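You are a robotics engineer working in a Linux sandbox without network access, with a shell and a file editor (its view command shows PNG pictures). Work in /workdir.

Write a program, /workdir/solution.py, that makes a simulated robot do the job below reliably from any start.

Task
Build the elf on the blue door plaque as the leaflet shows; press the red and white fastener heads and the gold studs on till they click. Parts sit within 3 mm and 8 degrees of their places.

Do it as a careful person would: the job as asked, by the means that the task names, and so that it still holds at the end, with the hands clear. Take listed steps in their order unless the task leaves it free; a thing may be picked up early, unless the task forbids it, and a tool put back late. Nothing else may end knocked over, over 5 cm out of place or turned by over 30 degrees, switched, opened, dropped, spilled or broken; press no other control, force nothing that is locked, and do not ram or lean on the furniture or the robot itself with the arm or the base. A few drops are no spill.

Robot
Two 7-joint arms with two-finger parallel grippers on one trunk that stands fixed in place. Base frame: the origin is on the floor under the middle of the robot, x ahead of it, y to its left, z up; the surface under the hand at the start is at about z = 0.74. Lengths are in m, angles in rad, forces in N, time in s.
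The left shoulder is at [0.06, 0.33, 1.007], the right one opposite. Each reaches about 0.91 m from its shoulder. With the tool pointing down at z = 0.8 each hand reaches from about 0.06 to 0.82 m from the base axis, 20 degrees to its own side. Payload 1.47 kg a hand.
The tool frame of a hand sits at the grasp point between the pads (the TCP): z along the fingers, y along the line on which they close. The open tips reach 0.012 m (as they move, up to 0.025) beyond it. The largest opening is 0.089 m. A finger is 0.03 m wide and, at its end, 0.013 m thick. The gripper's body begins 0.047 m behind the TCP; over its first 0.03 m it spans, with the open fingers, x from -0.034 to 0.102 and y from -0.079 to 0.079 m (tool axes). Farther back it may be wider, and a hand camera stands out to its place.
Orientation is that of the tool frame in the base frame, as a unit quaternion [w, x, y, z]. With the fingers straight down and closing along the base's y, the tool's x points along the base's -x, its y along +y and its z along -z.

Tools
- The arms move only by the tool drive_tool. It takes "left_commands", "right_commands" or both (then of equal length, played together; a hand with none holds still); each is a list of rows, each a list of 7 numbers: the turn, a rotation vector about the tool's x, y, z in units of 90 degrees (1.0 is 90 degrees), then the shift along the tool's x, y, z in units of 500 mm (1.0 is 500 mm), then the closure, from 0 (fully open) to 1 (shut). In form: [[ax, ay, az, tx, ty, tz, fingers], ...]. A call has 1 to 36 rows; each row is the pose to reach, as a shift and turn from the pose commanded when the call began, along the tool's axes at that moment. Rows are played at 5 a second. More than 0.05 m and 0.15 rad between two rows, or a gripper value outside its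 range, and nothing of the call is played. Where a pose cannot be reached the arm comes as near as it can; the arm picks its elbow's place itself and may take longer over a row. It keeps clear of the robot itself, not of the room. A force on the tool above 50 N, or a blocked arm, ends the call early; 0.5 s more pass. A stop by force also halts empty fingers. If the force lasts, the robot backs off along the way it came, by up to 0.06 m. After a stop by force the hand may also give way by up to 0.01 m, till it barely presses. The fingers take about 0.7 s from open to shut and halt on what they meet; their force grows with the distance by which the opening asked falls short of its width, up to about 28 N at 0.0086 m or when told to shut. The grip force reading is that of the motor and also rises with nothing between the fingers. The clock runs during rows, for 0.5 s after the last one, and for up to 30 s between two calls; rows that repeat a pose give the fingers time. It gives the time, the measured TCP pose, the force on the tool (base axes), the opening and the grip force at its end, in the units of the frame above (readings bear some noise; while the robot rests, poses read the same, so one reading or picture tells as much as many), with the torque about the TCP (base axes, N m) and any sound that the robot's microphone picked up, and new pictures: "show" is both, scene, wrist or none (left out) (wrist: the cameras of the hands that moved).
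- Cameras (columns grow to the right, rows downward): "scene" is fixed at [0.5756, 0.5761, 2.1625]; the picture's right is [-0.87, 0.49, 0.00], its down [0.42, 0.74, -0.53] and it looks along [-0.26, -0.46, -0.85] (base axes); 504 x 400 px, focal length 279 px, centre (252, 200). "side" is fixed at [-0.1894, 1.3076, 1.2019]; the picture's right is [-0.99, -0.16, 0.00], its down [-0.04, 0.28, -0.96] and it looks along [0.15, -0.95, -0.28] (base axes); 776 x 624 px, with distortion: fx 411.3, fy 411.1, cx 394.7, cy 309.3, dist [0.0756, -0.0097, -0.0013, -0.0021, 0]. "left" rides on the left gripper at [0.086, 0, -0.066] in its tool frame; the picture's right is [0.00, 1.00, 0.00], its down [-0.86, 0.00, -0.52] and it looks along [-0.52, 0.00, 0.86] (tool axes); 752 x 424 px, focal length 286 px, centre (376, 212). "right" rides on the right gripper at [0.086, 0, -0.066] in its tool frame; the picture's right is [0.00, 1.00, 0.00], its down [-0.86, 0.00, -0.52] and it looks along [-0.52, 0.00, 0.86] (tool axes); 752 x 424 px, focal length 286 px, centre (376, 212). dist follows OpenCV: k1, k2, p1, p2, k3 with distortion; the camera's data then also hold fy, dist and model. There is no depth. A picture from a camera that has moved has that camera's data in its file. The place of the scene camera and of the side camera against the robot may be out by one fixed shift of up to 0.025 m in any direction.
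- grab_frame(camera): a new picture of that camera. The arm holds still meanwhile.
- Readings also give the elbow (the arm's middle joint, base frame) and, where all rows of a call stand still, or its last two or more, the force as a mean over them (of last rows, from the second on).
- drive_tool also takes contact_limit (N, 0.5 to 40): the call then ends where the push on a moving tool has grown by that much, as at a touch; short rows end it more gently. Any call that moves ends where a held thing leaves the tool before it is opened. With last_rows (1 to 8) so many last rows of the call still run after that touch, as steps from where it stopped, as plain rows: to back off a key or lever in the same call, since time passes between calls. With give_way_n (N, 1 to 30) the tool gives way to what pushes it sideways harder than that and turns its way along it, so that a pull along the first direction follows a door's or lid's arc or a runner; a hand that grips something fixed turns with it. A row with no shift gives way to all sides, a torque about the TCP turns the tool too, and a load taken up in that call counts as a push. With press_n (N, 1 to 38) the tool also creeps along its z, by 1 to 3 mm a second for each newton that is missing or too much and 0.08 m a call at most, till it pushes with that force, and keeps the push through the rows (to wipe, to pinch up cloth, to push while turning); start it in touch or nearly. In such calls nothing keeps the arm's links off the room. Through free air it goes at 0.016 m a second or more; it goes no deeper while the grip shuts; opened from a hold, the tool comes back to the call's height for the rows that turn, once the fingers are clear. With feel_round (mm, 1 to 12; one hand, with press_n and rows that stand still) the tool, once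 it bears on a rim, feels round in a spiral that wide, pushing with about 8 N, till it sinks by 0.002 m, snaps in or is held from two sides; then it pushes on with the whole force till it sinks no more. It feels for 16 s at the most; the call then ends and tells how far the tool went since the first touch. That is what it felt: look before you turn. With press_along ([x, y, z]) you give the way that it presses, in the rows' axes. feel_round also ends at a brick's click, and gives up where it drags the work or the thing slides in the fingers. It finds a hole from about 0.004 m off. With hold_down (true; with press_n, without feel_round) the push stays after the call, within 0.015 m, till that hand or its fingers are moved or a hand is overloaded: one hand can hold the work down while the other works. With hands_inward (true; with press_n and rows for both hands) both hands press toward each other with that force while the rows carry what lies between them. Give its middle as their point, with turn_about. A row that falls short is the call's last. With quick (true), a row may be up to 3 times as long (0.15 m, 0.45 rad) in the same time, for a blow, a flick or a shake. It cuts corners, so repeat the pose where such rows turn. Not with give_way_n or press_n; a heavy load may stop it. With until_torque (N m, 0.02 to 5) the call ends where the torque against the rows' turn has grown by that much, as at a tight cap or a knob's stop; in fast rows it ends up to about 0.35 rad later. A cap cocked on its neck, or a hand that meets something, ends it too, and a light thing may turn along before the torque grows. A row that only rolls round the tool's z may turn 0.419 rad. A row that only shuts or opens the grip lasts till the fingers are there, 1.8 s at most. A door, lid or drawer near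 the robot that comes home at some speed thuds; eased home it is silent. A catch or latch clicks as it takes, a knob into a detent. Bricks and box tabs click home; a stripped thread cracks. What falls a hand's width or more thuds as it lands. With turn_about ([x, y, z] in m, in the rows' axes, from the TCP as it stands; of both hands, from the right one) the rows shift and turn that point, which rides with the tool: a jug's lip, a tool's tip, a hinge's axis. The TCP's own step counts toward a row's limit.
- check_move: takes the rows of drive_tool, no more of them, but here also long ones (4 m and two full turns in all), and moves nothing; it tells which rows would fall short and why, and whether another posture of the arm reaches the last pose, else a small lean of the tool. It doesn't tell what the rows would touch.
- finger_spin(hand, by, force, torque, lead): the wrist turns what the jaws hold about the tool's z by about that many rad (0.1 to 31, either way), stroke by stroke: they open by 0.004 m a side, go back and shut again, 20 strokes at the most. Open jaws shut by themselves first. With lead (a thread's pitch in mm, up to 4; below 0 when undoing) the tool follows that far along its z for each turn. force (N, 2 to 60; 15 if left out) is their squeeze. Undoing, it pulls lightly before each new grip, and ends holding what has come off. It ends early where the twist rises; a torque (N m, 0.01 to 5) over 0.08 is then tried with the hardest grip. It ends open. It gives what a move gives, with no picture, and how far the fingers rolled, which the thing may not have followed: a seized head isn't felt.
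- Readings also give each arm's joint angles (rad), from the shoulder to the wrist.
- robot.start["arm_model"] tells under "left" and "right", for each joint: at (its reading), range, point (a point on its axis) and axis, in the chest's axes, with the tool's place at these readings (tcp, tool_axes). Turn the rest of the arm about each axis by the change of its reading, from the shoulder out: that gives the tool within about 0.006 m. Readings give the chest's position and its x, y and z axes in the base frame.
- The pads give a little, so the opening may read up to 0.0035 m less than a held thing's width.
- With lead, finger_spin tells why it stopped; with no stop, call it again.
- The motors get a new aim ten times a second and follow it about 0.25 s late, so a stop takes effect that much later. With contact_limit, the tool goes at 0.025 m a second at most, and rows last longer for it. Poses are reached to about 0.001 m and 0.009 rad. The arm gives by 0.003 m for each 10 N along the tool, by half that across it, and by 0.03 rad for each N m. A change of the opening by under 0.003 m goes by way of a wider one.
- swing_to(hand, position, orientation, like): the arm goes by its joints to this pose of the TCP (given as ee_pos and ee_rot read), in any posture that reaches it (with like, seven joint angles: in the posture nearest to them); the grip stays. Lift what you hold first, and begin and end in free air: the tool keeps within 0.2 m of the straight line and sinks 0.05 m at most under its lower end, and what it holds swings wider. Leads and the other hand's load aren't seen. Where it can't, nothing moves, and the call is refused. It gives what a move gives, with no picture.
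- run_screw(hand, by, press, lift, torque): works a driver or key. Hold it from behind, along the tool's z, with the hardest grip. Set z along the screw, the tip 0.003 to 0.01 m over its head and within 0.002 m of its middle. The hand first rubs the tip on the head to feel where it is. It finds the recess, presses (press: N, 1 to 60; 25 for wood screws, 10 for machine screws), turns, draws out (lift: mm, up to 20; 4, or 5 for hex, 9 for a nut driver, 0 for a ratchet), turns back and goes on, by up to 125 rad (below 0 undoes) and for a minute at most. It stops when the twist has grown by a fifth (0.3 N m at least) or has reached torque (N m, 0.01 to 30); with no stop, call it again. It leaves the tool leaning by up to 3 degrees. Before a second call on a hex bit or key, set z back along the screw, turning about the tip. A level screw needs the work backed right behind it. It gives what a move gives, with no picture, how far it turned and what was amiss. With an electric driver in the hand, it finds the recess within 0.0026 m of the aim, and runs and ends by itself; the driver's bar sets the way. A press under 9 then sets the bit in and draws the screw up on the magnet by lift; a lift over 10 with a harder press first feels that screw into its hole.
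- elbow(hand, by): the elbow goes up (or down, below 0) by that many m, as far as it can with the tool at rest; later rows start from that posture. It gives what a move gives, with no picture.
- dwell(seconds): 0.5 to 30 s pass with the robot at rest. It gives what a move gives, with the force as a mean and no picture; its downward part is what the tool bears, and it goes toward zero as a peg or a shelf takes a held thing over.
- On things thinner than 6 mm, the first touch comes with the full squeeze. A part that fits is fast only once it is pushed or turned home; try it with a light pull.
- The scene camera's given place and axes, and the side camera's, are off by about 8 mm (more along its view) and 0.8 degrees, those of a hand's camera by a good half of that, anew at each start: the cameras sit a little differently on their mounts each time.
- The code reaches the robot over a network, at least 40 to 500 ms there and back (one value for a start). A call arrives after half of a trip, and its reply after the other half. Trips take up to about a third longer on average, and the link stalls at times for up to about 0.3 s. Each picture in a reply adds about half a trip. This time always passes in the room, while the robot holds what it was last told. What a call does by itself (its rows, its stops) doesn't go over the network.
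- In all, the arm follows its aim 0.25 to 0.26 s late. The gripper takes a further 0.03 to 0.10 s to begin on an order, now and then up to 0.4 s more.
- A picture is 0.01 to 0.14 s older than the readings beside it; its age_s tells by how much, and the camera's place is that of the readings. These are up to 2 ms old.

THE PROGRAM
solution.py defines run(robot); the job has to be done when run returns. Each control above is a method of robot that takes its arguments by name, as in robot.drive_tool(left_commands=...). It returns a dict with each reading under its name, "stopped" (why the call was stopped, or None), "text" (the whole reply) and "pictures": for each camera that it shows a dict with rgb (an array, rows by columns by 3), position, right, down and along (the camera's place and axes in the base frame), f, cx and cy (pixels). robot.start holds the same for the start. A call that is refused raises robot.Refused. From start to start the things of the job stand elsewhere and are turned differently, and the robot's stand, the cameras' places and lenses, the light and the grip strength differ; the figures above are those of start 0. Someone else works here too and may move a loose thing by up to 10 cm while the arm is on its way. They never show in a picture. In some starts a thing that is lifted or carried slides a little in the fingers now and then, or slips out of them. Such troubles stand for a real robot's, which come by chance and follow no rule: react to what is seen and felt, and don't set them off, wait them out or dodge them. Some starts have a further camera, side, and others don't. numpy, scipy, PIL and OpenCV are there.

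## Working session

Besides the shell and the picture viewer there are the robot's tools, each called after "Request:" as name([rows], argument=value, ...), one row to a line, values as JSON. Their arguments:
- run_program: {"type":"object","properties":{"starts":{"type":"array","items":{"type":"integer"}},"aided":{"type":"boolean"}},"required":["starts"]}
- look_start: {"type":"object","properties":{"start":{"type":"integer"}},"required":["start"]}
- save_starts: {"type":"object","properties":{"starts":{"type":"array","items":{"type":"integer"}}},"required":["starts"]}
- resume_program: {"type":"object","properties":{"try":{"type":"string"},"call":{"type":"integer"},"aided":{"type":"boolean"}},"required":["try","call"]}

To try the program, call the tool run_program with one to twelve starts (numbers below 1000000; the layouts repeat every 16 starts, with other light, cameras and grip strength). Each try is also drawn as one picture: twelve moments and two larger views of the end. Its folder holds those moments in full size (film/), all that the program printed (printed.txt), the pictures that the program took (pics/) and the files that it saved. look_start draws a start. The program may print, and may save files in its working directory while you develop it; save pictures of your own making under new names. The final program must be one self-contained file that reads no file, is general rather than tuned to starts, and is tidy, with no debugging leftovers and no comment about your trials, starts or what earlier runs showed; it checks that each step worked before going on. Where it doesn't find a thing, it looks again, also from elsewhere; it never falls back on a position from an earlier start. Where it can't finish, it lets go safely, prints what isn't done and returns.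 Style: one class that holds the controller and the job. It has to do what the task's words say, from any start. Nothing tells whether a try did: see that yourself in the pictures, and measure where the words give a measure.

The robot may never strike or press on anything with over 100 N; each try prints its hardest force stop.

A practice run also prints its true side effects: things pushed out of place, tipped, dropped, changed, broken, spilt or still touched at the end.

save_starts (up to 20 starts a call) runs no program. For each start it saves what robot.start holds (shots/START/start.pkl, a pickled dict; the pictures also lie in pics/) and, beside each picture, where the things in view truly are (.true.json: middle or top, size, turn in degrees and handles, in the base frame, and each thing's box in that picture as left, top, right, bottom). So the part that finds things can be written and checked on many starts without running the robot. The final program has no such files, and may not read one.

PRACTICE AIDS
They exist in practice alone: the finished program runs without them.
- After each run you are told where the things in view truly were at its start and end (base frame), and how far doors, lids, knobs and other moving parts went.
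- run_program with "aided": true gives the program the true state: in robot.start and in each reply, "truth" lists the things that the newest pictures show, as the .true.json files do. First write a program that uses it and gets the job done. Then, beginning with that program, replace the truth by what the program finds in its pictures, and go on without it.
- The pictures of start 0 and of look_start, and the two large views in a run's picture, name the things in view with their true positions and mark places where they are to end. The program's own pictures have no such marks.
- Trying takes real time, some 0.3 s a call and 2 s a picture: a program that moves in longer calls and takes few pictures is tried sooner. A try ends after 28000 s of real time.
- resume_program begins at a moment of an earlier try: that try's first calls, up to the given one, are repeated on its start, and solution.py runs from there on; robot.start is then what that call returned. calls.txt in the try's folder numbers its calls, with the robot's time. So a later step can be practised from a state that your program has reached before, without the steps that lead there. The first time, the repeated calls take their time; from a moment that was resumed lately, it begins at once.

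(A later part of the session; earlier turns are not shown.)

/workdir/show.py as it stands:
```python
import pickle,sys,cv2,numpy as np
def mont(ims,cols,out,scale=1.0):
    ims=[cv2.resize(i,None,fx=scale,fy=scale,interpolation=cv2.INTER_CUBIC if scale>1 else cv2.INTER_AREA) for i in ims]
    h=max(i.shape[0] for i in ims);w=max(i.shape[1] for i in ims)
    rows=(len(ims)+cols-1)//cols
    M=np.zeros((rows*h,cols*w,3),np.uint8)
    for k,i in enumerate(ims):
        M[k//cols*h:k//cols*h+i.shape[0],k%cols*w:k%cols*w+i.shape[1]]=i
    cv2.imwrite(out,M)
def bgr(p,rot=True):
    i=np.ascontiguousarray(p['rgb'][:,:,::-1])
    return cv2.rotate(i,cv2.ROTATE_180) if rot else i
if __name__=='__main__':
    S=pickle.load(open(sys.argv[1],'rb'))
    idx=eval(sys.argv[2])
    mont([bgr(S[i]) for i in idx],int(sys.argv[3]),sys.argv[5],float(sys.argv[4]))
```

View /workdir/v/a.png

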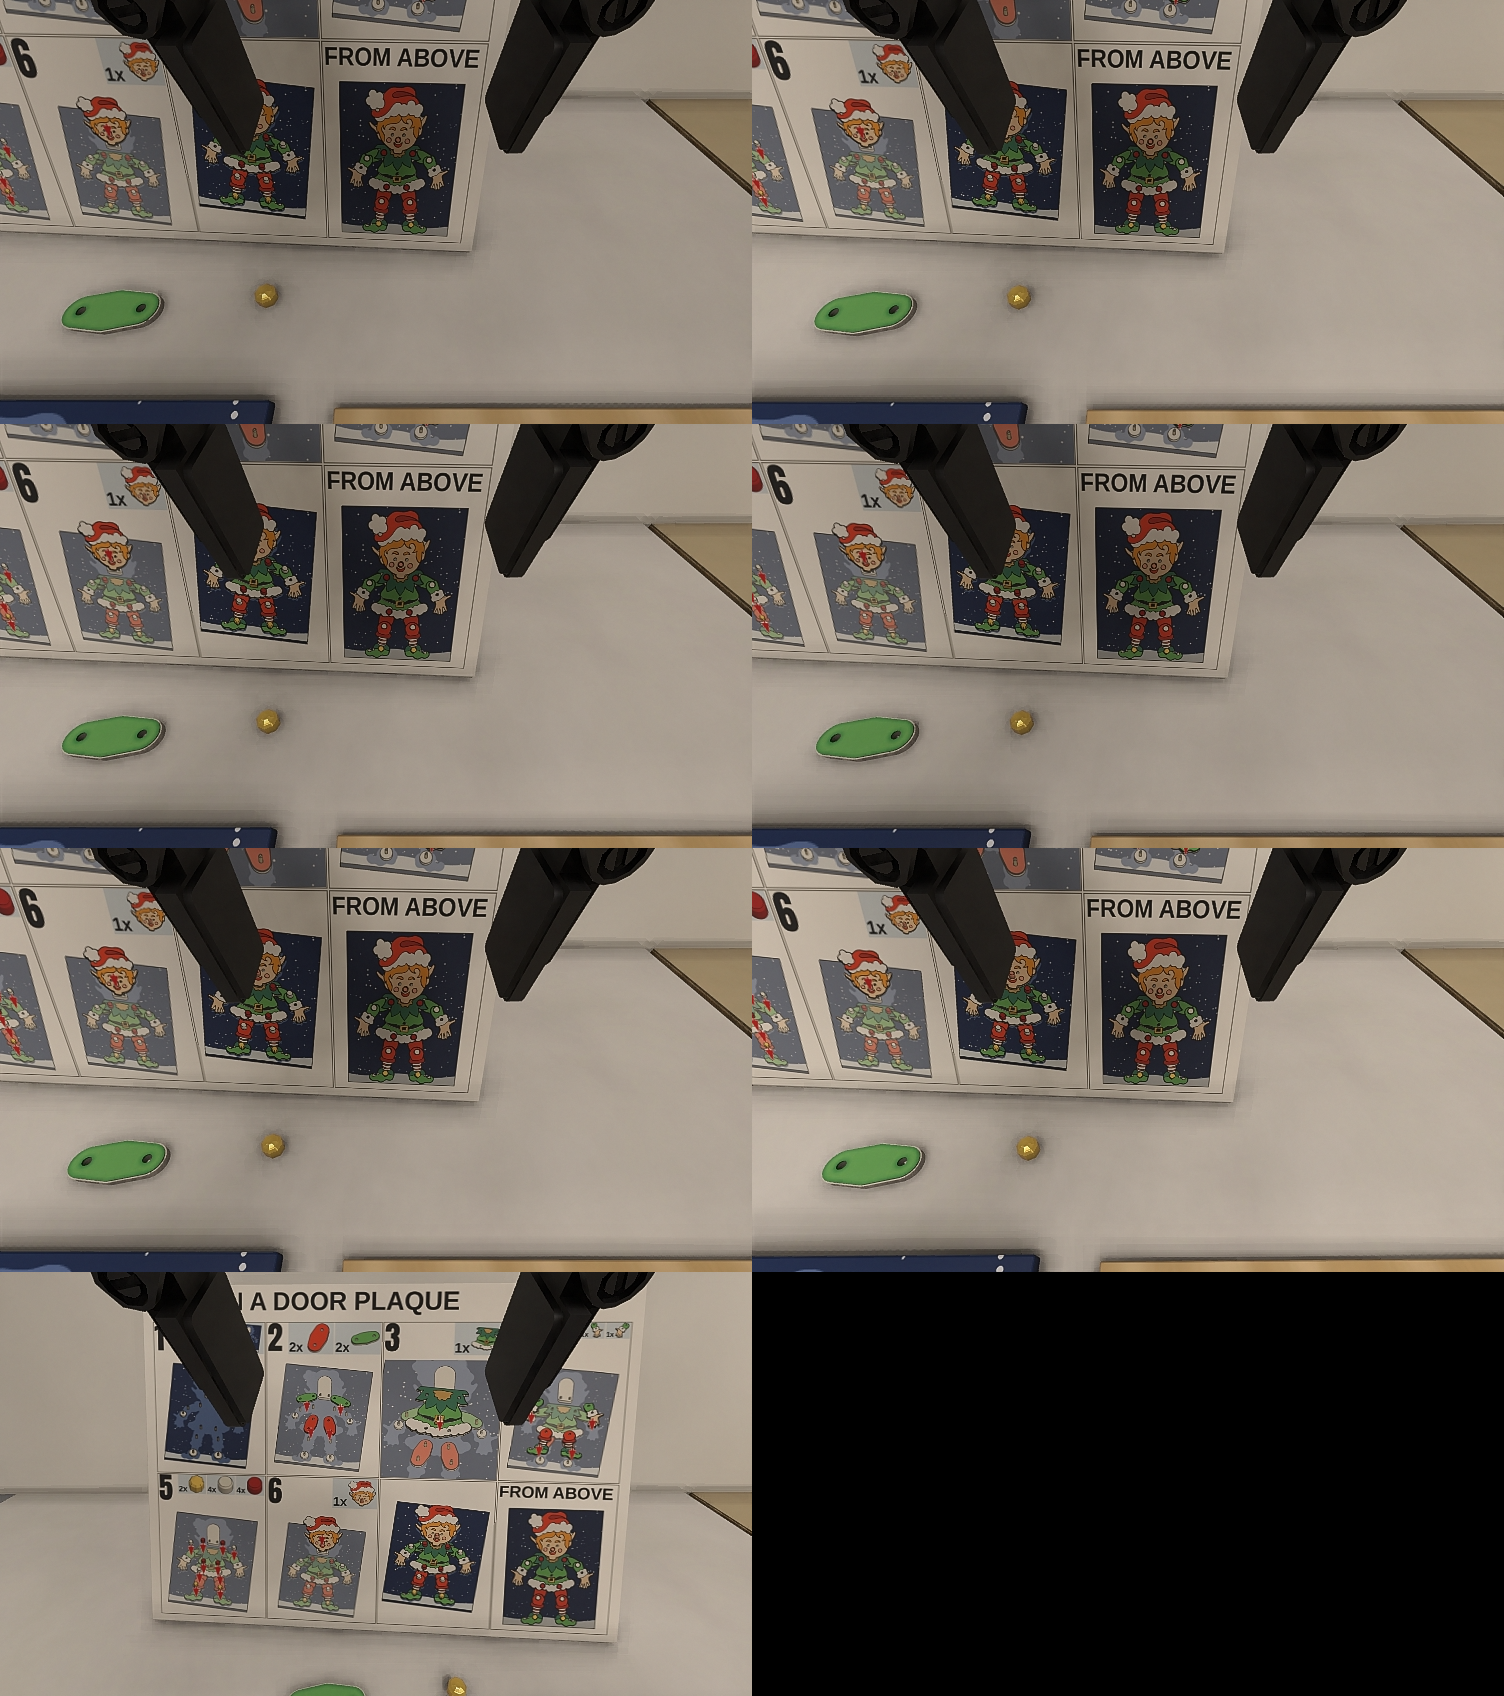

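View /workdir/v/b.png

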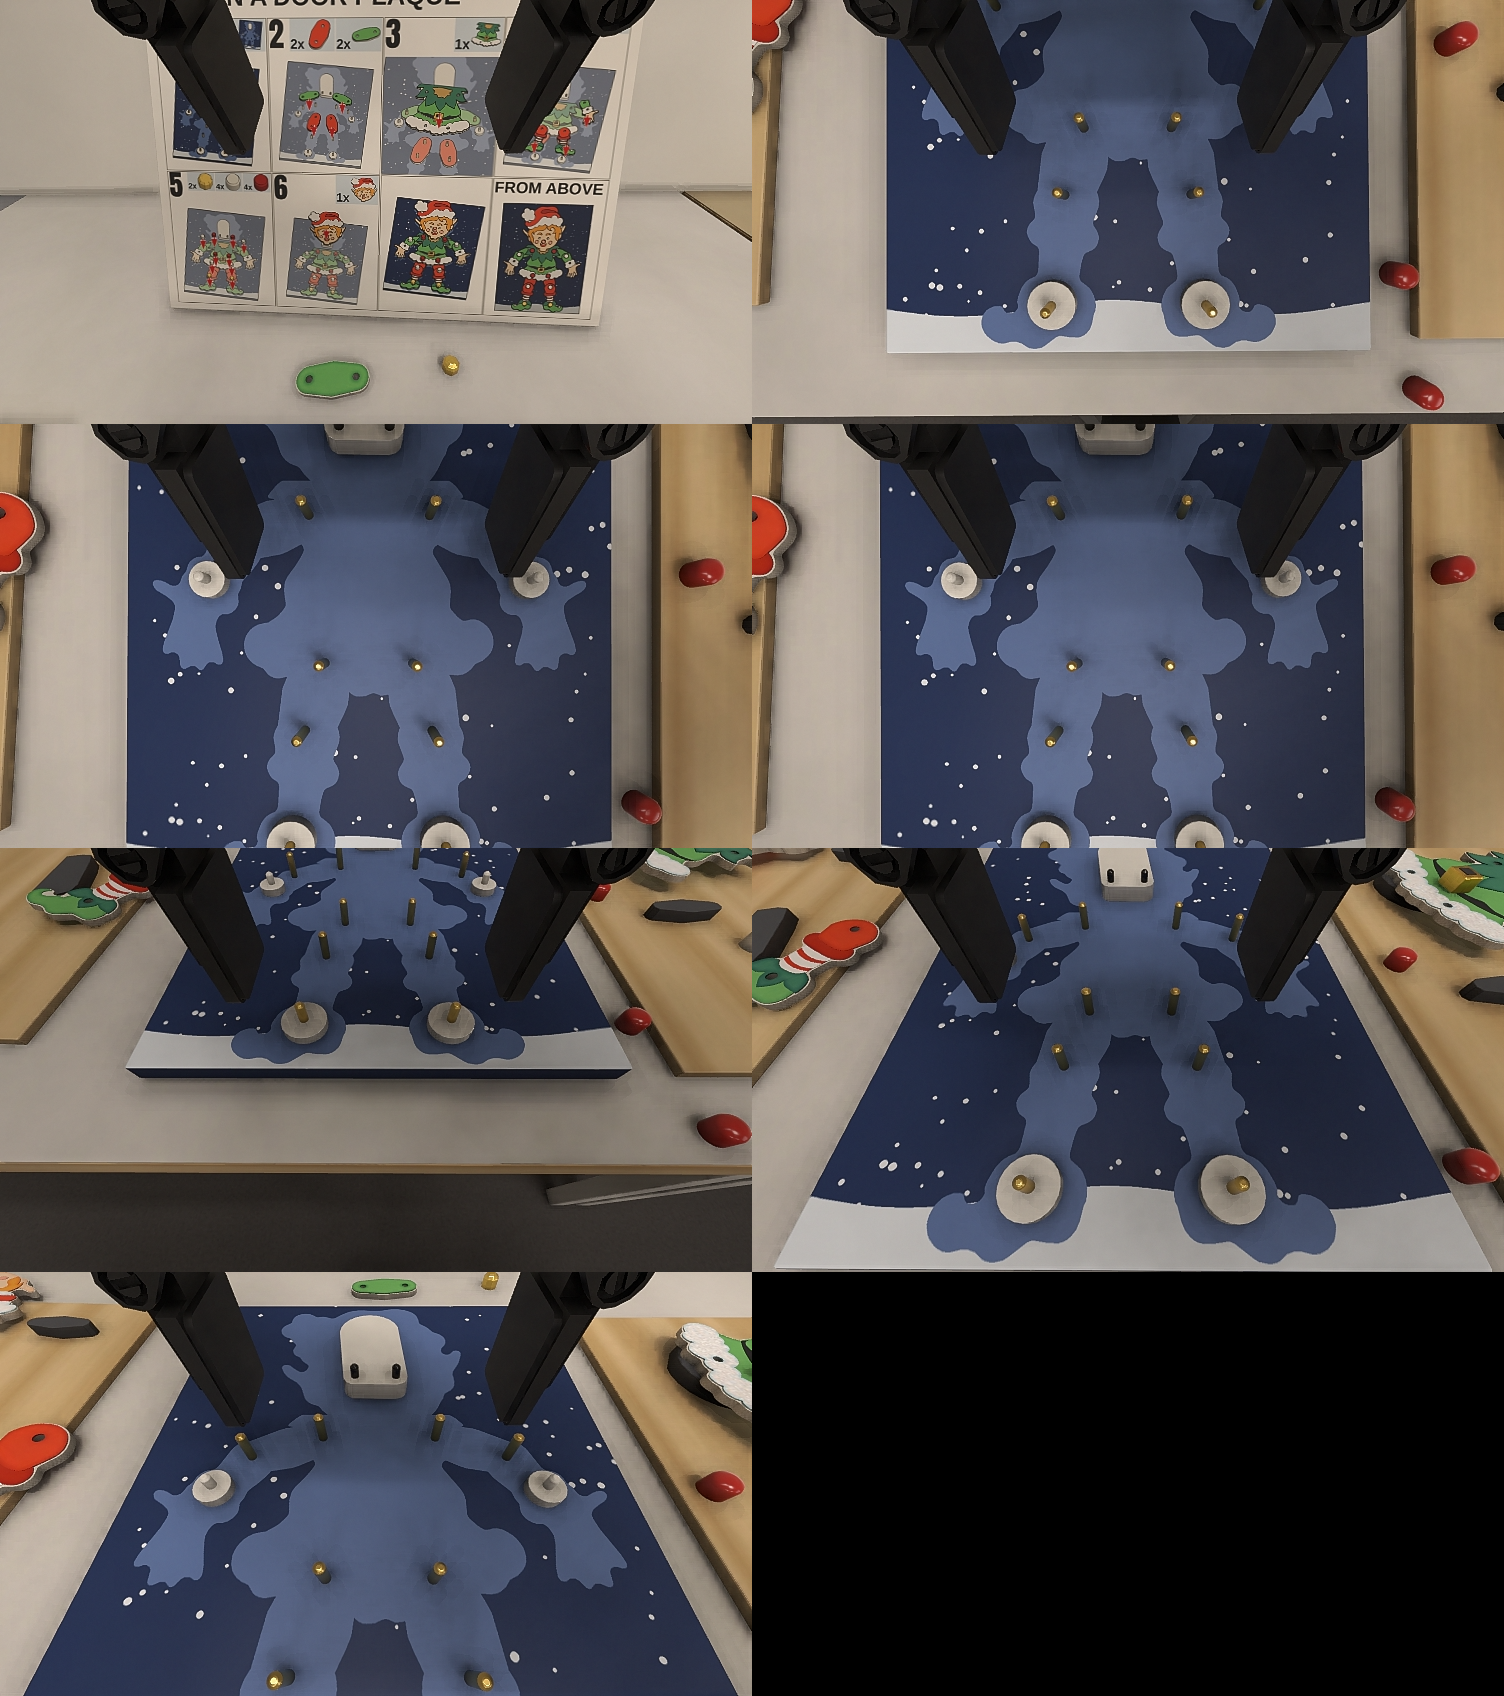

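View /workdir/v/c.png

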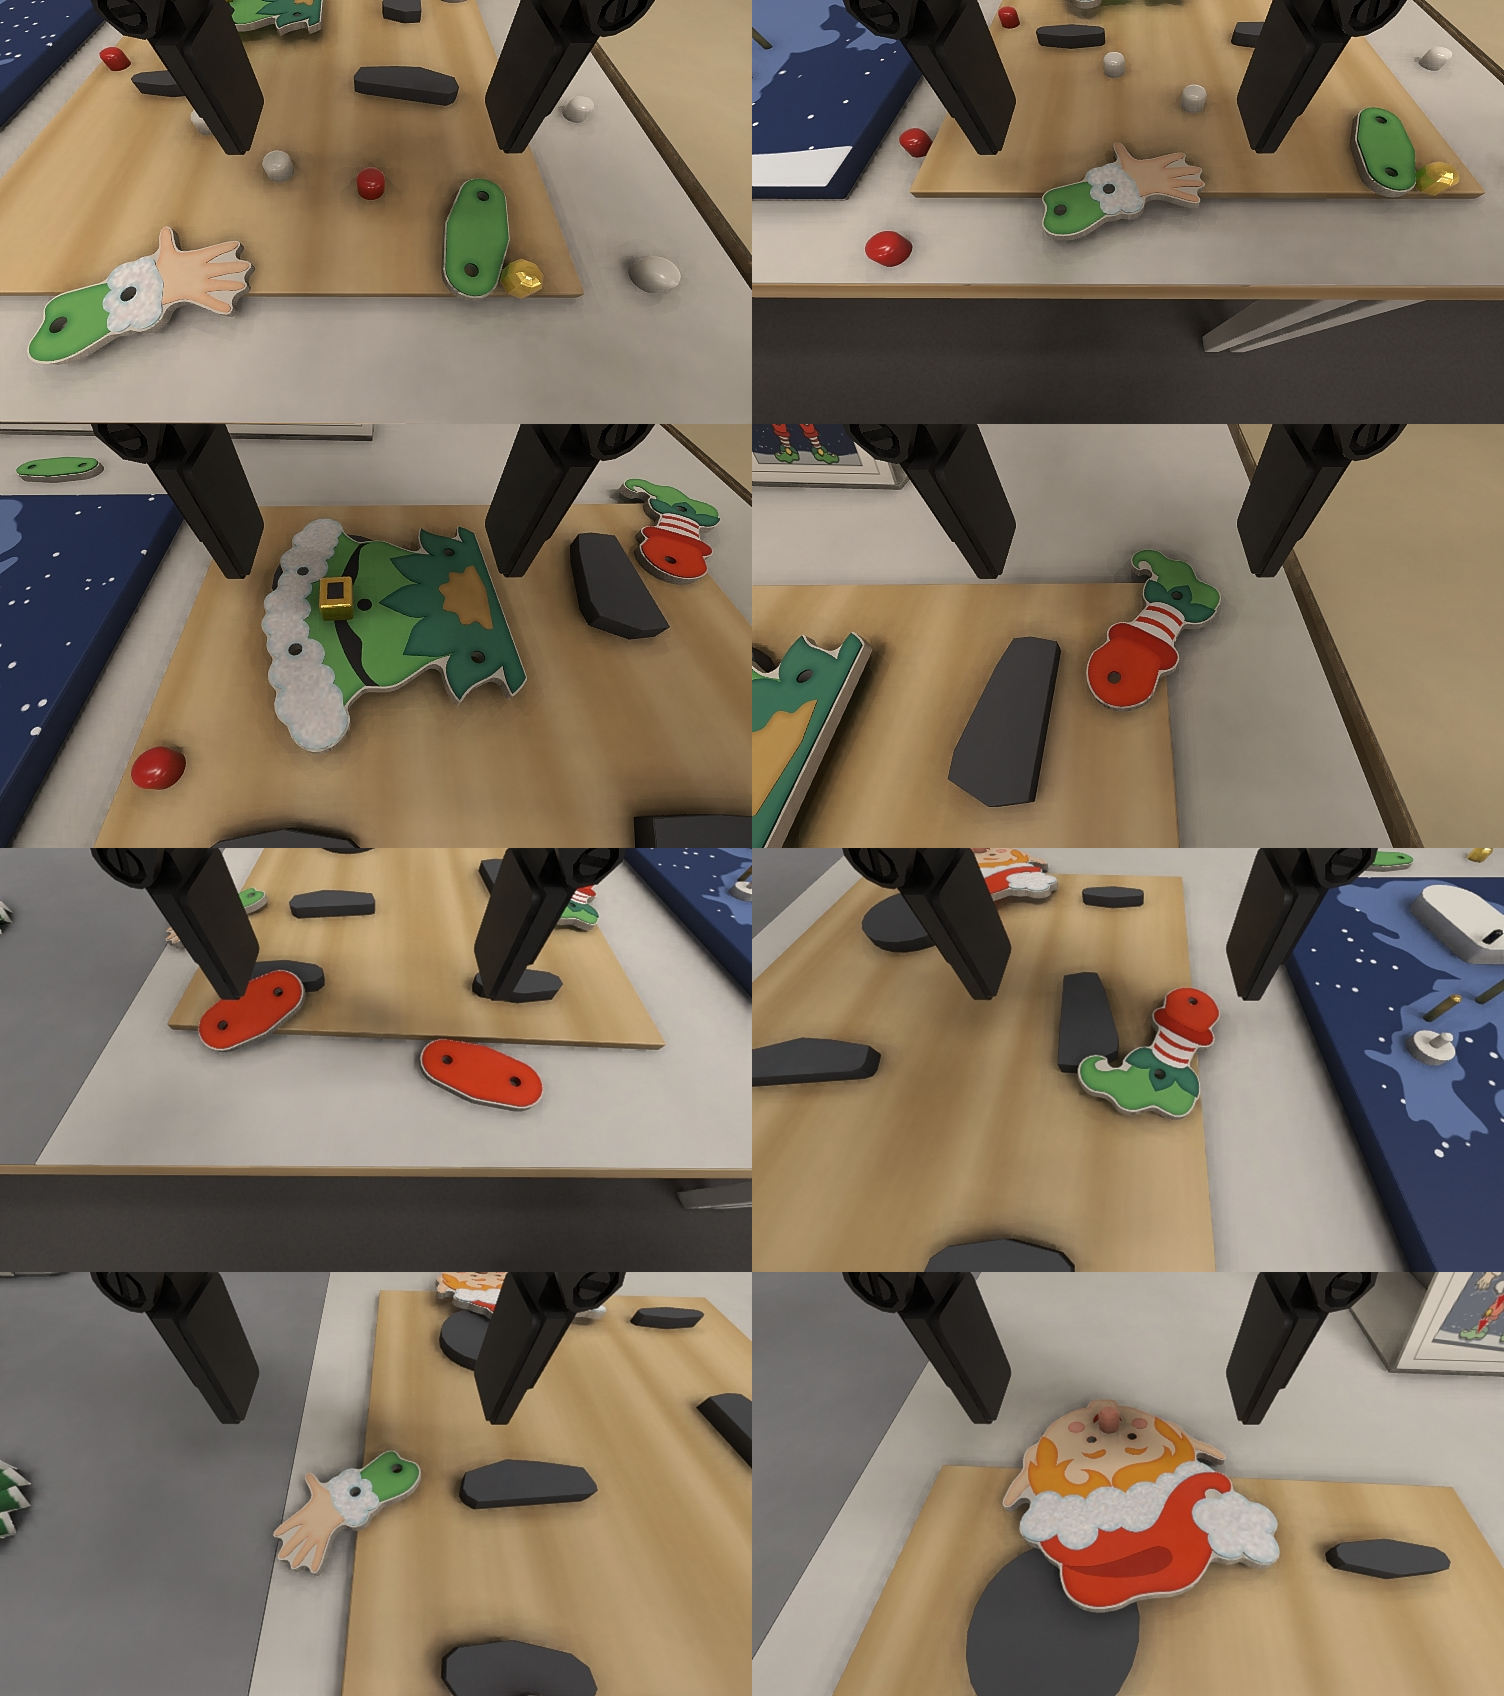

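```bash
cd /workdir; cat > exp/base.py <<'E'
import numpy as np, cv2, pickle, time
from scipy.spatial.transform import Rotation as Rot
DOWN=np.array([[-1.,0,0],[0,1,0],[0,0,-1]])
CAM=np.array([0.086,0,-0.066])
SH={'left':np.array([0.06,0.33,1.007]),'right':np.array([0.06,-0.33,1.007])}
def Rz(a): return Rot.from_euler('z',a).as_matrix()
def Ry(a): return Rot.from_euler('y',a).as_matrix()
def Rx(a): return Rot.from_euler('x',a).as_matrix()
def q2R(q): return Rot.from_quat([q[1],q[2],q[3],q[0]]).as_matrix()
def ori(a): return Rz(a[0])@Ry(a[1])@Rx(a[2] if len(a)>2 else 0)@DOWN
def stretch(h,p,R):
    z=R[:,2]; w=p-0.247*z; d=SH[h]-w; u=d-z*(d@z); u/=np.linalg.norm(u)
    return np.linalg.norm(w+0.076*u-SH[h])
def tipz(w): return 0.012+np.sqrt(0.055**2-(0.035465-(0.089-w)/2)**2)-0.042039
D=np.radians
class B:
    def __init__(s,robot):
        s.r=robot; s.last=robot.start
        s.cmd={}
        for h in('left','right'):
            p,R=s.pose(h); a=Rot.from_matrix(R@DOWN.T).as_euler('ZYX')
            sg=1 if h=='left' else -1
            if sg*a[0]<-0.7: a[0]+=sg*2*np.pi
            s.cmd[h]=(p,a)
        s.grip={h:float(np.clip(1-s.last[h+'_gripper_width']/0.089,0,1)) for h in('left','right')}
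        s.shots=[]; s.log=[]
    def pose(s,h): return np.array(s.last[h+'_ee_pos']),q2R(s.last[h+'_ee_rot'])
    def resync(s,h):
        p,R=s.pose(h); a=Rot.from_matrix(R@DOWN.T).as_euler('ZYX'); a[0]+=2*np.pi*np.round((s.cmd[h][1][0]-a[0])/2/np.pi); s.cmd[h]=(p,a)
    def go(s,h,p=None,a=None,g=None,step=0.045,hold=0,quiet=False,**kw):
        p0,a0=s.cmd[h]
        p=p0 if p is None else np.array(p,float); a=a0 if a is None else np.array((list(a)+[0])[:3],float)
        g=s.grip[h] if g is None else g
        n=max(1,int(np.ceil(max(np.linalg.norm(p-p0)/step,np.linalg.norm(a-a0)/0.14))))
        path=[(p0+(p-p0)*k/n,a0+(a-a0)*k/n) for k in list(range(1,n+1))+[n]*hold]
        while path:
            part,path=path[:20],path[20:]
            pb,ab=s.cmd[h]; Rb=ori(ab)
            rows=[[float(x) for x in list(Rot.from_matrix(Rb.T@ori(aa)).as_rotvec()/(np.pi/2))+list(Rb.T@(pp-pb)/0.5)+[g]] for pp,aa in part]
            out=s.r.drive_tool(**{h+'_commands':rows},**kw)
            s.last=out; s.grip[h]=g; s.cmd[h]=part[-1]
            m=s.pose(h); e=m[0]-part[-1][0]; er=Rot.from_matrix(m[1]@ori(part[-1][1]).T).as_rotvec()
            s.log.append((h,part[-1],m,out[h+'_joint angles'],out[h+'_elbow']))
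            if out['stopped'] or 'out of reach' in out['text'] or kw.get('press_n'):
                s.resync(h)
                if not quiet: print('go',h,p.round(4),a.round(2),'->',m[0],out['stopped'],'|',s.extra())
                break
        return out
    def extra(s): return [l for l in s.last['text'].split('\n') if not l.startswith(('t:','left_','right_','chest'))]
    def snap(s,h,tag='',cam=None):
        o=s.r.grab_frame(camera=cam or h)
        pic=dict(o['pictures'][cam or h]); pic['tag']=tag; pic['hand']=h; pic['tcp']=s.pose(h); pic['truth']=o.get('truth'); pic['width']=s.last[h+'_gripper_width']
        s.shots.append(pic); return pic
    def view(s,h,target,dist,yaw,tilt,tag='',off=0.0):
        R=ori((yaw,tilt)); al=R@np.array([-np.sin(D(31-off)),0,np.cos(D(31-off))])
        p=np.array(target)-al*dist-R@CAM
        st=stretch(h,p,R)
        if st>0.64: print('skip',tag,yaw,tilt,st); return
        s.go(h,p,(yaw,tilt),hold=2); return s.snap(h,tag)
    def save(s): pickle.dump(s.shots,open('shots.pkl','wb')); pickle.dump(s.log,open('log.pkl','wb'))
PARK={'left':[0.32,0.5,1.05],'right':[0.32,-0.5,1.05]}
E
cat exp/base.py > solution.py; cat >> solution.py <<'E'
def run(robot):
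    b=B(robot)
    T=robot.start['truth']; print(type(T), T if isinstance(T,dict) else T[:2])
    T=T['things'] if isinstance(T,dict) else T
    pl=np.array([t for t in T if t['name']=='door plaque'][0]['centre']); pl[2]=0.752
    for h,o,sg in(('right','left',-1),('left','right',1)):
        b.go(o,PARK[o])
        b.view(h,pl,0.30,0,D(0),'plq')
        b.view(h,pl+[-0.05,0,0],0.22,sg*D(60),D(5),'plq')
        b.view(h,pl,0.25,sg*D(120),D(25),'plq')
        for dx in(-0.11,-0.03,0.05,0.12):
            b.view(h,pl+[dx,0,0],0.185,sg*D(180),D(31),'plq',off=12)
        b.view(h,pl,0.32,sg*D(180),D(31),'plq',off=10)
        b.view(h,pl+[0.05,0,0],0.2,sg*D(180),D(0),'plq')
        b.view(h,pl+[0.05,0,0],0.2,sg*D(230),D(10),'plq')
        b.view(h,pl+[-0.05,0,0],0.2,sg*D(280),D(10),'plq')
        b.go(h,b.cmd[h][0]+[0,0,0.1],(sg*D(180),D(20)))
        for t in T:
            c=np.array(t['centre'])
            if t['name']=='door plaque' or (c[1]>pl[1])!=(h=='left'): continue
            if t['tilt']!=0 or (t['name']=='fastener head'): continue
            c[2]=t['foot_top_z'][0]+0.006
            az=np.arctan2(*(c-SH[h])[1::-1]); big=t['size'][0]>0.1
            b.go(h,[c[0]-0.05,c[1],0.86],(sg*np.pi+az,D(31)))
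            b.view(h,c,0.19 if big else 0.165,sg*np.pi+az,D(31),t['name'],off=12)
            b.view(h,c,0.18,sg*np.pi+az+D(50),D(15),t['name'],off=8)
            b.view(h,c,0.18,sg*np.pi+az-D(50),D(15),t['name'],off=8)
            b.go(h,b.cmd[h][0]+[0,0,0.05])
        b.go(h,b.cmd[h][0]+[0,0,0.1])
    b.save()
E
```

```text
(no output)
```

Request:
run_program(starts=[1,2], aided=true)

```text
start 1: the program ran to its end; ended at 127 s after 94 calls; force stops 0; side effects: none; picture: runs/004_start1/film.png
truly, at the start (base frame, m): door plaque middle [0.602, 0.075, 0.756], turned -90.0 degrees; elf hand middle [0.61, -0.401, 0.743], turned -98.0 degrees; elf boot middle [0.72, -0.32, 0.757], turned 80.0 degrees; elf hand middle [0.561, 0.454, 0.758], turned -143.0 degrees; elf boot middle [0.612, 0.277, 0.749], turned -66.0 degrees; elf sleeve middle [0.474, -0.239, 0.749], turned -131.0 degrees; elf sleeve middle [0.456, 0.359, 0.749], turned 55.0 degrees; elf thigh middle [0.456, 0.259, 0.748], turned 47.0 degrees; elf thigh middle [0.476, 0.562, 0.743], turned 112.0 degrees; elf tunic middle [0.643, -0.146, 0.761], turned 174.0 degrees; elf head middle [0.724, 0.434, 0.762], turned 127.0 degrees; fastener head middle [0.534, -0.34, 0.751], turned -139.0 degrees; fastener head middle [0.75, -0.073, 0.745], turned 177.0 degrees; fastener head middle [0.811, -0.222, 0.745], turned 136.0 degrees; fastener head middle [0.548, -0.22, 0.751], turned -133.0 degrees; fastener head middle [0.409, -0.137, 0.745], turned 61.0 degrees
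truly, at the end (base frame, m): door plaque middle [0.602, 0.075, 0.756], turned -90.0 degrees; elf hand middle [0.61, -0.401, 0.743], turned -98.0 degrees; elf boot middle [0.72, -0.32, 0.757], turned 80.0 degrees; elf hand middle [0.561, 0.454, 0.758], turned -143.0 degrees; elf boot middle [0.612, 0.277, 0.749], turned -66.0 degrees; elf sleeve middle [0.474, -0.239, 0.749], turned -131.0 degrees; elf sleeve middle [0.456, 0.359, 0.749], turned 55.0 degrees; elf thigh middle [0.456, 0.259, 0.748], turned 47.0 degrees; elf thigh middle [0.476, 0.562, 0.743], turned 112.0 degrees; elf tunic middle [0.643, -0.146, 0.761], turned 174.0 degrees; elf head middle [0.724, 0.434, 0.762], turned 127.0 degrees; fastener head middle [0.534, -0.34, 0.751], turned -139.0 degrees; fastener head middle [0.548, -0.22, 0.751], turned -133.0 degrees; fastener head middle [0.409, -0.137, 0.745], turned 61.0 degrees; fastener head middle [0.7, -0.254, 0.751], turned 162.0 degrees; fastener head middle [0.543, -0.299, 0.751], turned -178.0 degrees
<class 'list'> [{'name': 'door plaque', 'centre': [0.602, 0.075, 0.756], 'size': [0.25, 0.33, 0.033], 'yaw': -90.0, 'tilt': 0, 'foot_top_z': [0.74, 0.773]}, {'name': 'elf hand', 'centre': [0.61, -0.401, 0.743], 'size': [0.056, 0.076, 0.006], 'yaw': -98.0, 'tilt': 0, 'foot_top_z': [0.74, 0.746]}]
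skip plq -3.141592653589793 0.0 0.6625820272113833
skip plq -4.014257279586958 0.17453292519943295 0.6452402700542933

start 2: the program ran to its end; ended at 128 s after 88 calls; force stops 0; side effects: none; picture: runs/004_start2/film.png
truly, at the start (base frame, m): door plaque middle [0.656, 0.02, 0.756], turned -91.0 degrees; elf hand middle [0.655, -0.436, 0.747], turned 110.0 degrees; elf boot middle [0.793, -0.226, 0.749], turned 120.0 degrees; elf hand middle [0.59, 0.388, 0.758], turned -146.0 degrees; elf boot middle [0.541, 0.205, 0.754], turned 77.0 degrees; elf sleeve middle [0.477, -0.354, 0.747], turned -17.0 degrees; elf sleeve middle [0.852, 0.319, 0.743], turned -107.0 degrees; elf thigh middle [0.56, 0.494, 0.743], turned 162.0 degrees; elf thigh middle [0.45, 0.412, 0.744], turned 34.0 degrees; elf tunic middle [0.647, -0.186, 0.763], turned 6.0 degrees; elf head middle [0.709, 0.395, 0.764], turned -78.0 degrees; fastener head middle [0.91, -0.317, 0.745], turned -163.0 degrees; fastener head middle [0.785, -0.22, 0.751], turned -162.0 degrees; fastener head middle [0.49, -0.398, 0.751], turned 9.0 degrees; fastener head middle [0.532, -0.438, 0.745], turned 54.0 degrees; fastener head middle [0.5, -0.145, 0.751], turned -61.0 degrees
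truly, at the end (base frame, m): door plaque middle [0.656, 0.02, 0.756], turned -91.0 degrees; elf hand middle [0.655, -0.436, 0.747], turned 110.0 degrees; elf boot middle [0.793, -0.226, 0.749], turned 120.0 degrees; elf hand middle [0.59, 0.388, 0.758], turned -146.0 degrees; elf boot middle [0.541, 0.205, 0.754], turned 77.0 degrees; elf sleeve middle [0.477, -0.354, 0.747], turned -17.0 degrees; elf sleeve middle [0.852, 0.319, 0.743], turned -107.0 degrees; elf thigh middle [0.56, 0.494, 0.743], turned 162.0 degrees; elf thigh middle [0.45, 0.412, 0.744], turned 34.0 degrees; elf tunic middle [0.647, -0.186, 0.763], turned 6.0 degrees; elf head middle [0.709, 0.395, 0.764], turned -78.0 degrees; fastener head middle [0.49, -0.398, 0.751], turned 9.0 degrees; fastener head middle [0.532, -0.438, 0.745], turned 54.0 degrees; fastener head middle [0.5, -0.145, 0.751], turned -61.0 degrees; fastener head middle [0.552, -0.266, 0.751], turned -151.0 degrees; fastener head middle [0.607, -0.275, 0.751], turned -74.0 degrees
<class 'list'> [{'name': 'door plaque', 'centre': [0.656, 0.02, 0.756], 'size': [0.25, 0.33, 0.033], 'yaw': -91.0, 'tilt': 0, 'foot_top_z': [0.74, 0.773]}, {'name': 'elf hand', 'centre': [0.655, -0.436, 0.747], 'size': [0.056, 0.076, 0.006], 'yaw': 110.0, 'tilt': 6, 'foot_top_z': [0.74, 0.754]}]
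skip plq -3.141592653589793 0.0 0.6807283129939989
skip plq -4.014257279586958 0.17453292519943295 0.657763507928462
skip plq 3.141592653589793 0.0 0.663098350334005
go left [0.705  0.0188 0.8588] [4.01 0.17 0.  ] -> [0.674  0.0207 0.8823] None | ['left hand out of reach, approached as far as the arm can: row 6 (row 6: joint 1 at its end (1 is at the shoulder); short by 0.014 m and 0.07 rad)', "left joints allow a turn about the tool's z of: [4.712, -1.222]"]
go left [0.6063 0.0185 0.8588] [4.89 0.17 0.  ] -> [0.673  0.0215 0.882 ] None | ['left hand out of reach, approached as far as the arm can: row 1 (row 1: joint 1 at its end (1 is at the shoulder); short by 0.008 m and 0.105 rad)', "left joints allow a turn about the tool's z of: [4.712, -1.222]"]
skip elf sleeve 4.000369283655991 0.2617993877991494 0.6565544487162059
skip elf sleeve 2.2550400316616614 0.2617993877991494 0.6565544487162058
```

```bash
cd /workdir; cat > exp/plog.py <<'E'
import sys,pickle; sys.path.insert(0,'exp')
from base import *
np.set_printoptions(precision=2,suppress=True,linewidth=200)
for h,(p,a),(mp,mR),q,el in pickle.load(open(sys.argv[1],'rb')):
    er=Rot.from_matrix(mR@ori(a).T).as_rotvec()
    print(h[0],p,np.degrees(a[:2]).round(),'st %.2f'%stretch(h,p,ori(a)),'e',((mp-p)*1e3).round(1),(er*1e3).round(),'q',np.array(q),'el',np.array(el))
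E
python3 exp/plog.py runs/004_start2/log.pkl; python3 show.py runs/004_start1/shots.pkl "range(0,8)" 2 1 v/a.png
```

```text
l [0.32 0.5  1.05] [0. 0.] st 0.37 e [ 1.1 -1.6  0.7] [0. 0. 0.] q [ 0.8  -1.09 -0.8   2.26 -0.7   1.76 -2.94] el [-0.08  0.53  1.17]
r [0.59 0.02 0.94] [0. 0.] st 0.59 e [0.7 0.2 0.8] [ 0. -2.  0.] q [ 1.12  0.76 -0.85  1.26  0.56  1.36 -2.84] el [ 0.2  -0.15  1.19]
r [0.6  0.03 0.88] [-60.   5.] st 0.58 e [ 0.1  0.4 -0.7] [-2. -1.  1.] q [ 1.12  0.92 -0.92  1.26  0.8   1.32 -1.9 ] el [ 0.21 -0.12  1.16]
r [ 0.64 -0.    0.9 ] [-120.   25.] st 0.52 e [-0.  -0.2  0. ] [ 4.  1. -2.] q [ 1.21  0.78 -1.03  1.6   1.16  0.98 -1.23] el [ 0.18 -0.14  1.2 ]
r [0.47 0.02 0.83] [-180.   31.] st 0.38 e [ 1.1  1.7 -0.2] [ 4. -2. -1.] q [ 2.12  1.03 -1.32  2.2   1.18  0.53  0.12] el [-0.03 -0.08  1.14]
r [0.55 0.02 0.83] [-180.   31.] st 0.43 e [-0.2  1.3 -1. ] [-1.  1.  2.] q [ 1.83  1.07 -1.24  1.99  1.18  0.56  0.04] el [ 0.04 -0.06  1.13]
r [0.63 0.02 0.83] [-180.   31.] st 0.49 e [ 0.5  1.  -0.4] [-1.  1.  2.] q [ 1.56  1.14 -1.19  1.72  1.16  0.63  0.02] el [ 0.11 -0.06  1.11]
r [0.7  0.02 0.83] [-180.   31.] st 0.55 e [-0.6  0.4  0.1] [-1.  1.  2.] q [ 1.32  1.21 -1.15  1.44  1.1   0.69  0.06] el [ 0.18 -0.07  1.09]
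r [0.56 0.02 0.97] [-180.   31.] st 0.46 e [ 1.2 -0.5 -0.8] [-1.  1.  2.] q [ 1.89  0.96 -1.52  1.89  0.94  0.81  0.11] el [ 0.03 -0.08  1.17]
r [0.61 0.02 0.86] [-280.   10.] st 0.61 e [-0.7 -0.2  0.7] [-0.  1.  4.] q [ 1.17  1.26 -1.34  1.01  1.02  1.61  1.94] el [ 0.22 -0.09  1.08]
r [0.61 0.02 0.96] [-180.   20.] st 0.53 e [-0.9 -0.3 -0.3] [-1.  5.  6.] q [ 1.56  0.96 -1.4   1.56  0.92  1.09  0.1 ] el [ 0.11 -0.09  1.17]
r [ 0.74 -0.23  0.86] [-172.   31.] st 0.50 e [-0.7 -0.3  0.4] [-0.  1.  2.] q [ 1.01  0.97 -1.09  1.68  1.36  0.68 -0.78] el [ 0.24 -0.14  1.15]
r [ 0.72 -0.24  0.81] [-172.   31.] st 0.47 e [ 0.1 -0.3  0.5] [-0.  1.  2.] q [ 1.    0.96 -1.    1.77  1.48  0.58 -0.92] el [ 0.24 -0.14  1.15]
r [ 0.77 -0.26  0.84] [-122.   15.] st 0.61 e [-0.1 -0.2 -0.8] [-0.  2.  2.] q [ 0.5   1.1  -0.94  1.06  1.1   1.27 -1.4 ] el [ 0.32 -0.23  1.11]
r [ 0.76 -0.2   0.84] [-222.   15.] st 0.61 e [-0.9  0.6 -0.4] [ 1. -3. -0.] q [ 0.83  1.29 -1.29  1.08  1.04  1.24  0.58] el [ 0.29 -0.15  1.08]
r [ 0.76 -0.2   0.89] [-222.   15.] st 0.61 e [ 1.2  1.2 -1.6] [-1.  0. -1.] q [ 0.8   1.23 -1.3   1.    0.99  1.32  0.6 ] el [ 0.29 -0.16  1.09]
r [ 0.6  -0.19  0.86] [-166.   31.] st 0.36 e [-0.1 -1.2  0.3] [-0.  1.  1.] q [ 1.54  0.73 -1.29  2.21  1.49  0.54 -1.  ] el [ 0.12 -0.13  1.22]
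r [ 0.57 -0.2   0.85] [-166.   31.] st 0.33 e [-0.1 -0.3  0.4] [-1.  3.  1.] q [ 1.59  0.69 -1.32  2.31  1.58  0.51 -1.11] el [ 0.11 -0.13  1.22]
r [ 0.63 -0.22  0.85] [-116.   15.] st 0.47 e [ 0.4 -0.2  0.3] [1. 2. 3.] q [ 1.04  0.76 -1.14  1.83  1.08  1.09 -1.65] el [ 0.21 -0.17  1.2 ]
r [ 0.61 -0.16  0.85] [-216.   15.] st 0.47 e [ 0.7 -0.3 -0. ] [-2. -1.  3.] q [ 1.44  1.13 -1.42  1.83  1.07  1.08  0.36] el [ 0.15 -0.07  1.13]
r [ 0.61 -0.16  0.9 ] [-216.   15.] st 0.48 e [-1.  -0.2 -0.9] [-2. -1.  3.] q [ 1.46  1.08 -1.51  1.8   1.    1.16  0.37] el [ 0.14 -0.08  1.14]
r [ 0.61 -0.16  1.  ] [-216.   15.] st 0.52 e [ 0.1  0.9 -0.2] [-2. -1.  3.] q [ 1.44  0.99 -1.65  1.64  0.88  1.36  0.41] el [ 0.14 -0.1   1.17]
r [ 0.32 -0.5   1.05] [-216.   15.] st 0.31 e [ 3.1 -2.8 -0.6] [1. 0. 3.] q [ 1.77  0.97 -2.62  2.5   0.54  1.3  -0.45] el [ 0.04 -0.11  1.21]
l [0.59 0.02 0.94] [0. 0.] st 0.57 e [ 0.3  0.5 -0.7] [0. 0. 0.] q [ 2.99 -0.74 -2.13  1.39 -0.63  1.35 -2.26] el [0.28 0.32 1.2 ]
l [0.6  0.01 0.88] [60.  5.] st 0.56 e [-1.3 -0.2 -0.1] [ 2. -0.  1.] q [ 3.   -0.87 -2.16  1.41 -0.65  1.22 -1.22] el [0.31 0.32 1.17]
l [0.64 0.04 0.9 ] [120.  25.] st 0.51 e [ 0.5  0.5 -0.8] [-2. -1. -2.] q [ 2.75 -0.69 -2.19  1.75 -0.45  0.64 -0.39] el [0.27 0.37 1.22]
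l [0.47 0.02 0.83] [180.  31.] st 0.35 e [-1.2  0.5  1.6] [ 1.  3. -2.] q [ 3.08 -0.28 -2.36  2.31 -1.28  0.54  1.77] el [0.18 0.3  1.28]
l [0.55 0.02 0.83] [180.  31.] st 0.41 e [-0.   0.4  1.7] [ 1.  3. -4.] q [ 2.87 -0.59 -2.17  2.07 -1.44  0.73  1.66] el [0.25 0.34 1.23]
l [0.63 0.02 0.83] [180.  31.] st 0.47 e [-1.6  1.2 -0.1] [ 1.  3. -2.] q [ 2.9  -0.8  -2.18  1.81 -1.46  0.81  1.49] el [0.29 0.34 1.19]
l [0.7  0.02 0.83] [180.  31.] st 0.53 e [-0.6 -0.8 -1.9] [ 1.  3. -2.] q [ 2.98 -0.97 -2.21  1.53 -1.45  0.85  1.32] el [0.32 0.33 1.15]
l [0.56 0.02 0.97] [180.  31.] st 0.44 e [-0.7  0.8 -0.6] [ 1.  3. -2.] q [ 2.57 -0.54 -1.74  1.97 -1.18  0.95  1.37] el [0.22 0.37 1.25]
l [0.7  0.02 0.86] [230.  10.] st 0.64 e [-31.    1.9  23.5] [  59.  -59. -196.] q [ 3.06 -1.34 -1.57  1.11 -1.62  1.71  1.69] el [0.35 0.3  1.07]
l [0.61 0.02 0.86] [280.  10.] st 0.59 e [66.7  3.  23.2] [   80.   -30. -1036.] q [ 3.06 -1.36 -1.54  1.11 -1.65  1.73  1.72] el [0.35 0.3  1.07]
l [0.67 0.02 0.98] [180.  20.] st 0.57 e [-0.6  0.2 -0.7] [-2. -1. -0.] q [ 2.88 -1.28 -1.39  1.31 -1.64  1.65  1.06] el [0.34 0.35 1.1 ]
l [0.54 0.39 0.86] [186.  31.] st 0.29 e [ 1.9 -1.1 -1.3] [-4.  4. -4.] q [ 1.47 -1.59 -1.44  2.48 -1.91  1.33  0.95] el [0.08 0.63 1.01]
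l [0.52 0.38 0.82] [186.  31.] st 0.27 e [ 1.   0.6 -2. ] [-3.  4. -2.] q [ 1.4  -1.61 -1.55  2.57 -2.02  1.3   0.99] el [0.06 0.63 1.  ]
l [0.57 0.35 0.85] [236.  15.] st 0.40 e [ 0.  -0.1 -1. ] [-7. -1. -2.] q [ 1.95 -1.5  -1.38  2.09 -1.66  1.77  1.85] el [0.21 0.58 1.04]
l [0.56 0.42 0.85] [136.  15.] st 0.40 e [ 0.4 -0.3 -1.5] [-4. -3. -1.] q [ 1.64 -1.68 -1.35  2.09 -1.51  1.56 -0.18] el [0.13 0.62 0.98]
l [0.56 0.42 0.9 ] [136.  15.] st 0.42 e [ 0.2 -1.2 -2. ] [-4. -3. -1.] q [ 1.68 -1.62 -1.25  2.05 -1.42  1.61 -0.17] el [0.14 0.62 1.01]
l [0.8  0.32 0.86] [179.  31.] st 0.55 e [-1.3 -0.9 -2.2] [-0.  3. -1.] q [ 2.34 -1.61 -1.45  1.43 -1.94  1.25  0.65] el [0.3  0.51 1.  ]
l [0.78 0.32 0.81] [179.  31.] st 0.53 e [-1.2 -0.4 -2.2] [-0.  3. -1.] q [ 2.25 -1.69 -1.51  1.56 -2.03  1.2   0.71] el [0.28 0.52 0.98]
l [0.78 0.32 0.86] [179.  31.] st 0.53 e [-2.1 -0.9 -2.3] [-0.  5. -1.] q [ 2.26 -1.61 -1.46  1.57 -1.95  1.26  0.7 ] el [0.29 0.53 1.  ]
l [0.51 0.49 0.86] [198.  31.] st 0.29 e [-0.9 -2.7 -2.5] [-4.  1. -1.] q [ 1.22 -1.65 -1.43  2.51 -1.93  1.38  0.92] el [0.01 0.62 0.99]
l [0.49 0.47 0.81] [198.  31.] st 0.26 e [ 0.1 -1.7 -3.4] [-5.  1.  1.] q [ 1.17 -1.67 -1.6   2.61 -2.09  1.32  0.99] el [-0.01  0.62  0.98]
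l [0.54 0.46 0.84] [248.  15.] st 0.39 e [-0.8 -0.5 -2.5] [-5. -1.  3.] q [ 1.74 -1.6  -1.37  2.13 -1.74  1.84  1.87] el [0.16 0.61 1.01]
l [0.53 0.52 0.84] [148.  15.] st 0.39 e [-0.1 -0.7 -2.8] [-4.  2. -3.] q [ 1.41 -1.69 -1.39  2.12 -1.53  1.53 -0.18] el [0.06 0.63 0.98]
l [0.53 0.52 0.89] [148.  15.] st 0.41 e [ 0.2  0.6 -2.6] [-4.  2. -3.] q [ 1.44 -1.63 -1.28  2.08 -1.44  1.59 -0.17] el [0.07 0.63 1.  ]
l [0.66 0.4  0.86] [186.  31.] st 0.41 e [-1.1  0.8 -2.8] [-9.  1.  6.] q [ 1.8  -1.64 -1.45  2.07 -1.96  1.34  0.85] el [0.18 0.6  1.  ]
l [0.63 0.39 0.85] [186.  31.] st 0.38 e [-1.3  0.5 -1.3] [-9. -3.  1.] q [ 1.73 -1.66 -1.47  2.19 -1.99  1.34  0.89] el [0.16 0.61 0.99]
l [0.69 0.36 0.85] [236.  15.] st 0.52 e [-0.3  1.  -1.5] [-2. -0. -1.] q [ 2.27 -1.53 -1.39  1.59 -1.79  1.77  1.65] el [0.29 0.52 1.03]
l [0.68 0.42 0.85] [136.  15.] st 0.52 e [-0.2 -0.3 -2.2] [-2. -1.  1.] q [ 2.02 -1.67 -1.32  1.59 -1.58  1.58 -0.32] el [0.23 0.57 0.99]
l [0.68 0.42 0.9 ] [136.  15.] st 0.53 e [-0.7  0.  -2.1] [-2. -1.  1.] q [ 2.04 -1.58 -1.26  1.54 -1.51  1.63 -0.32] el [0.24 0.57 1.02]
l [0.68 0.42 1.  ] [136.  15.] st 0.56 e [-1.5  2.1 -1.5] [-4.  1.  1.] q [ 2.13 -1.43 -1.14  1.37 -1.41  1.77 -0.34] el [0.25 0.55 1.07]
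```

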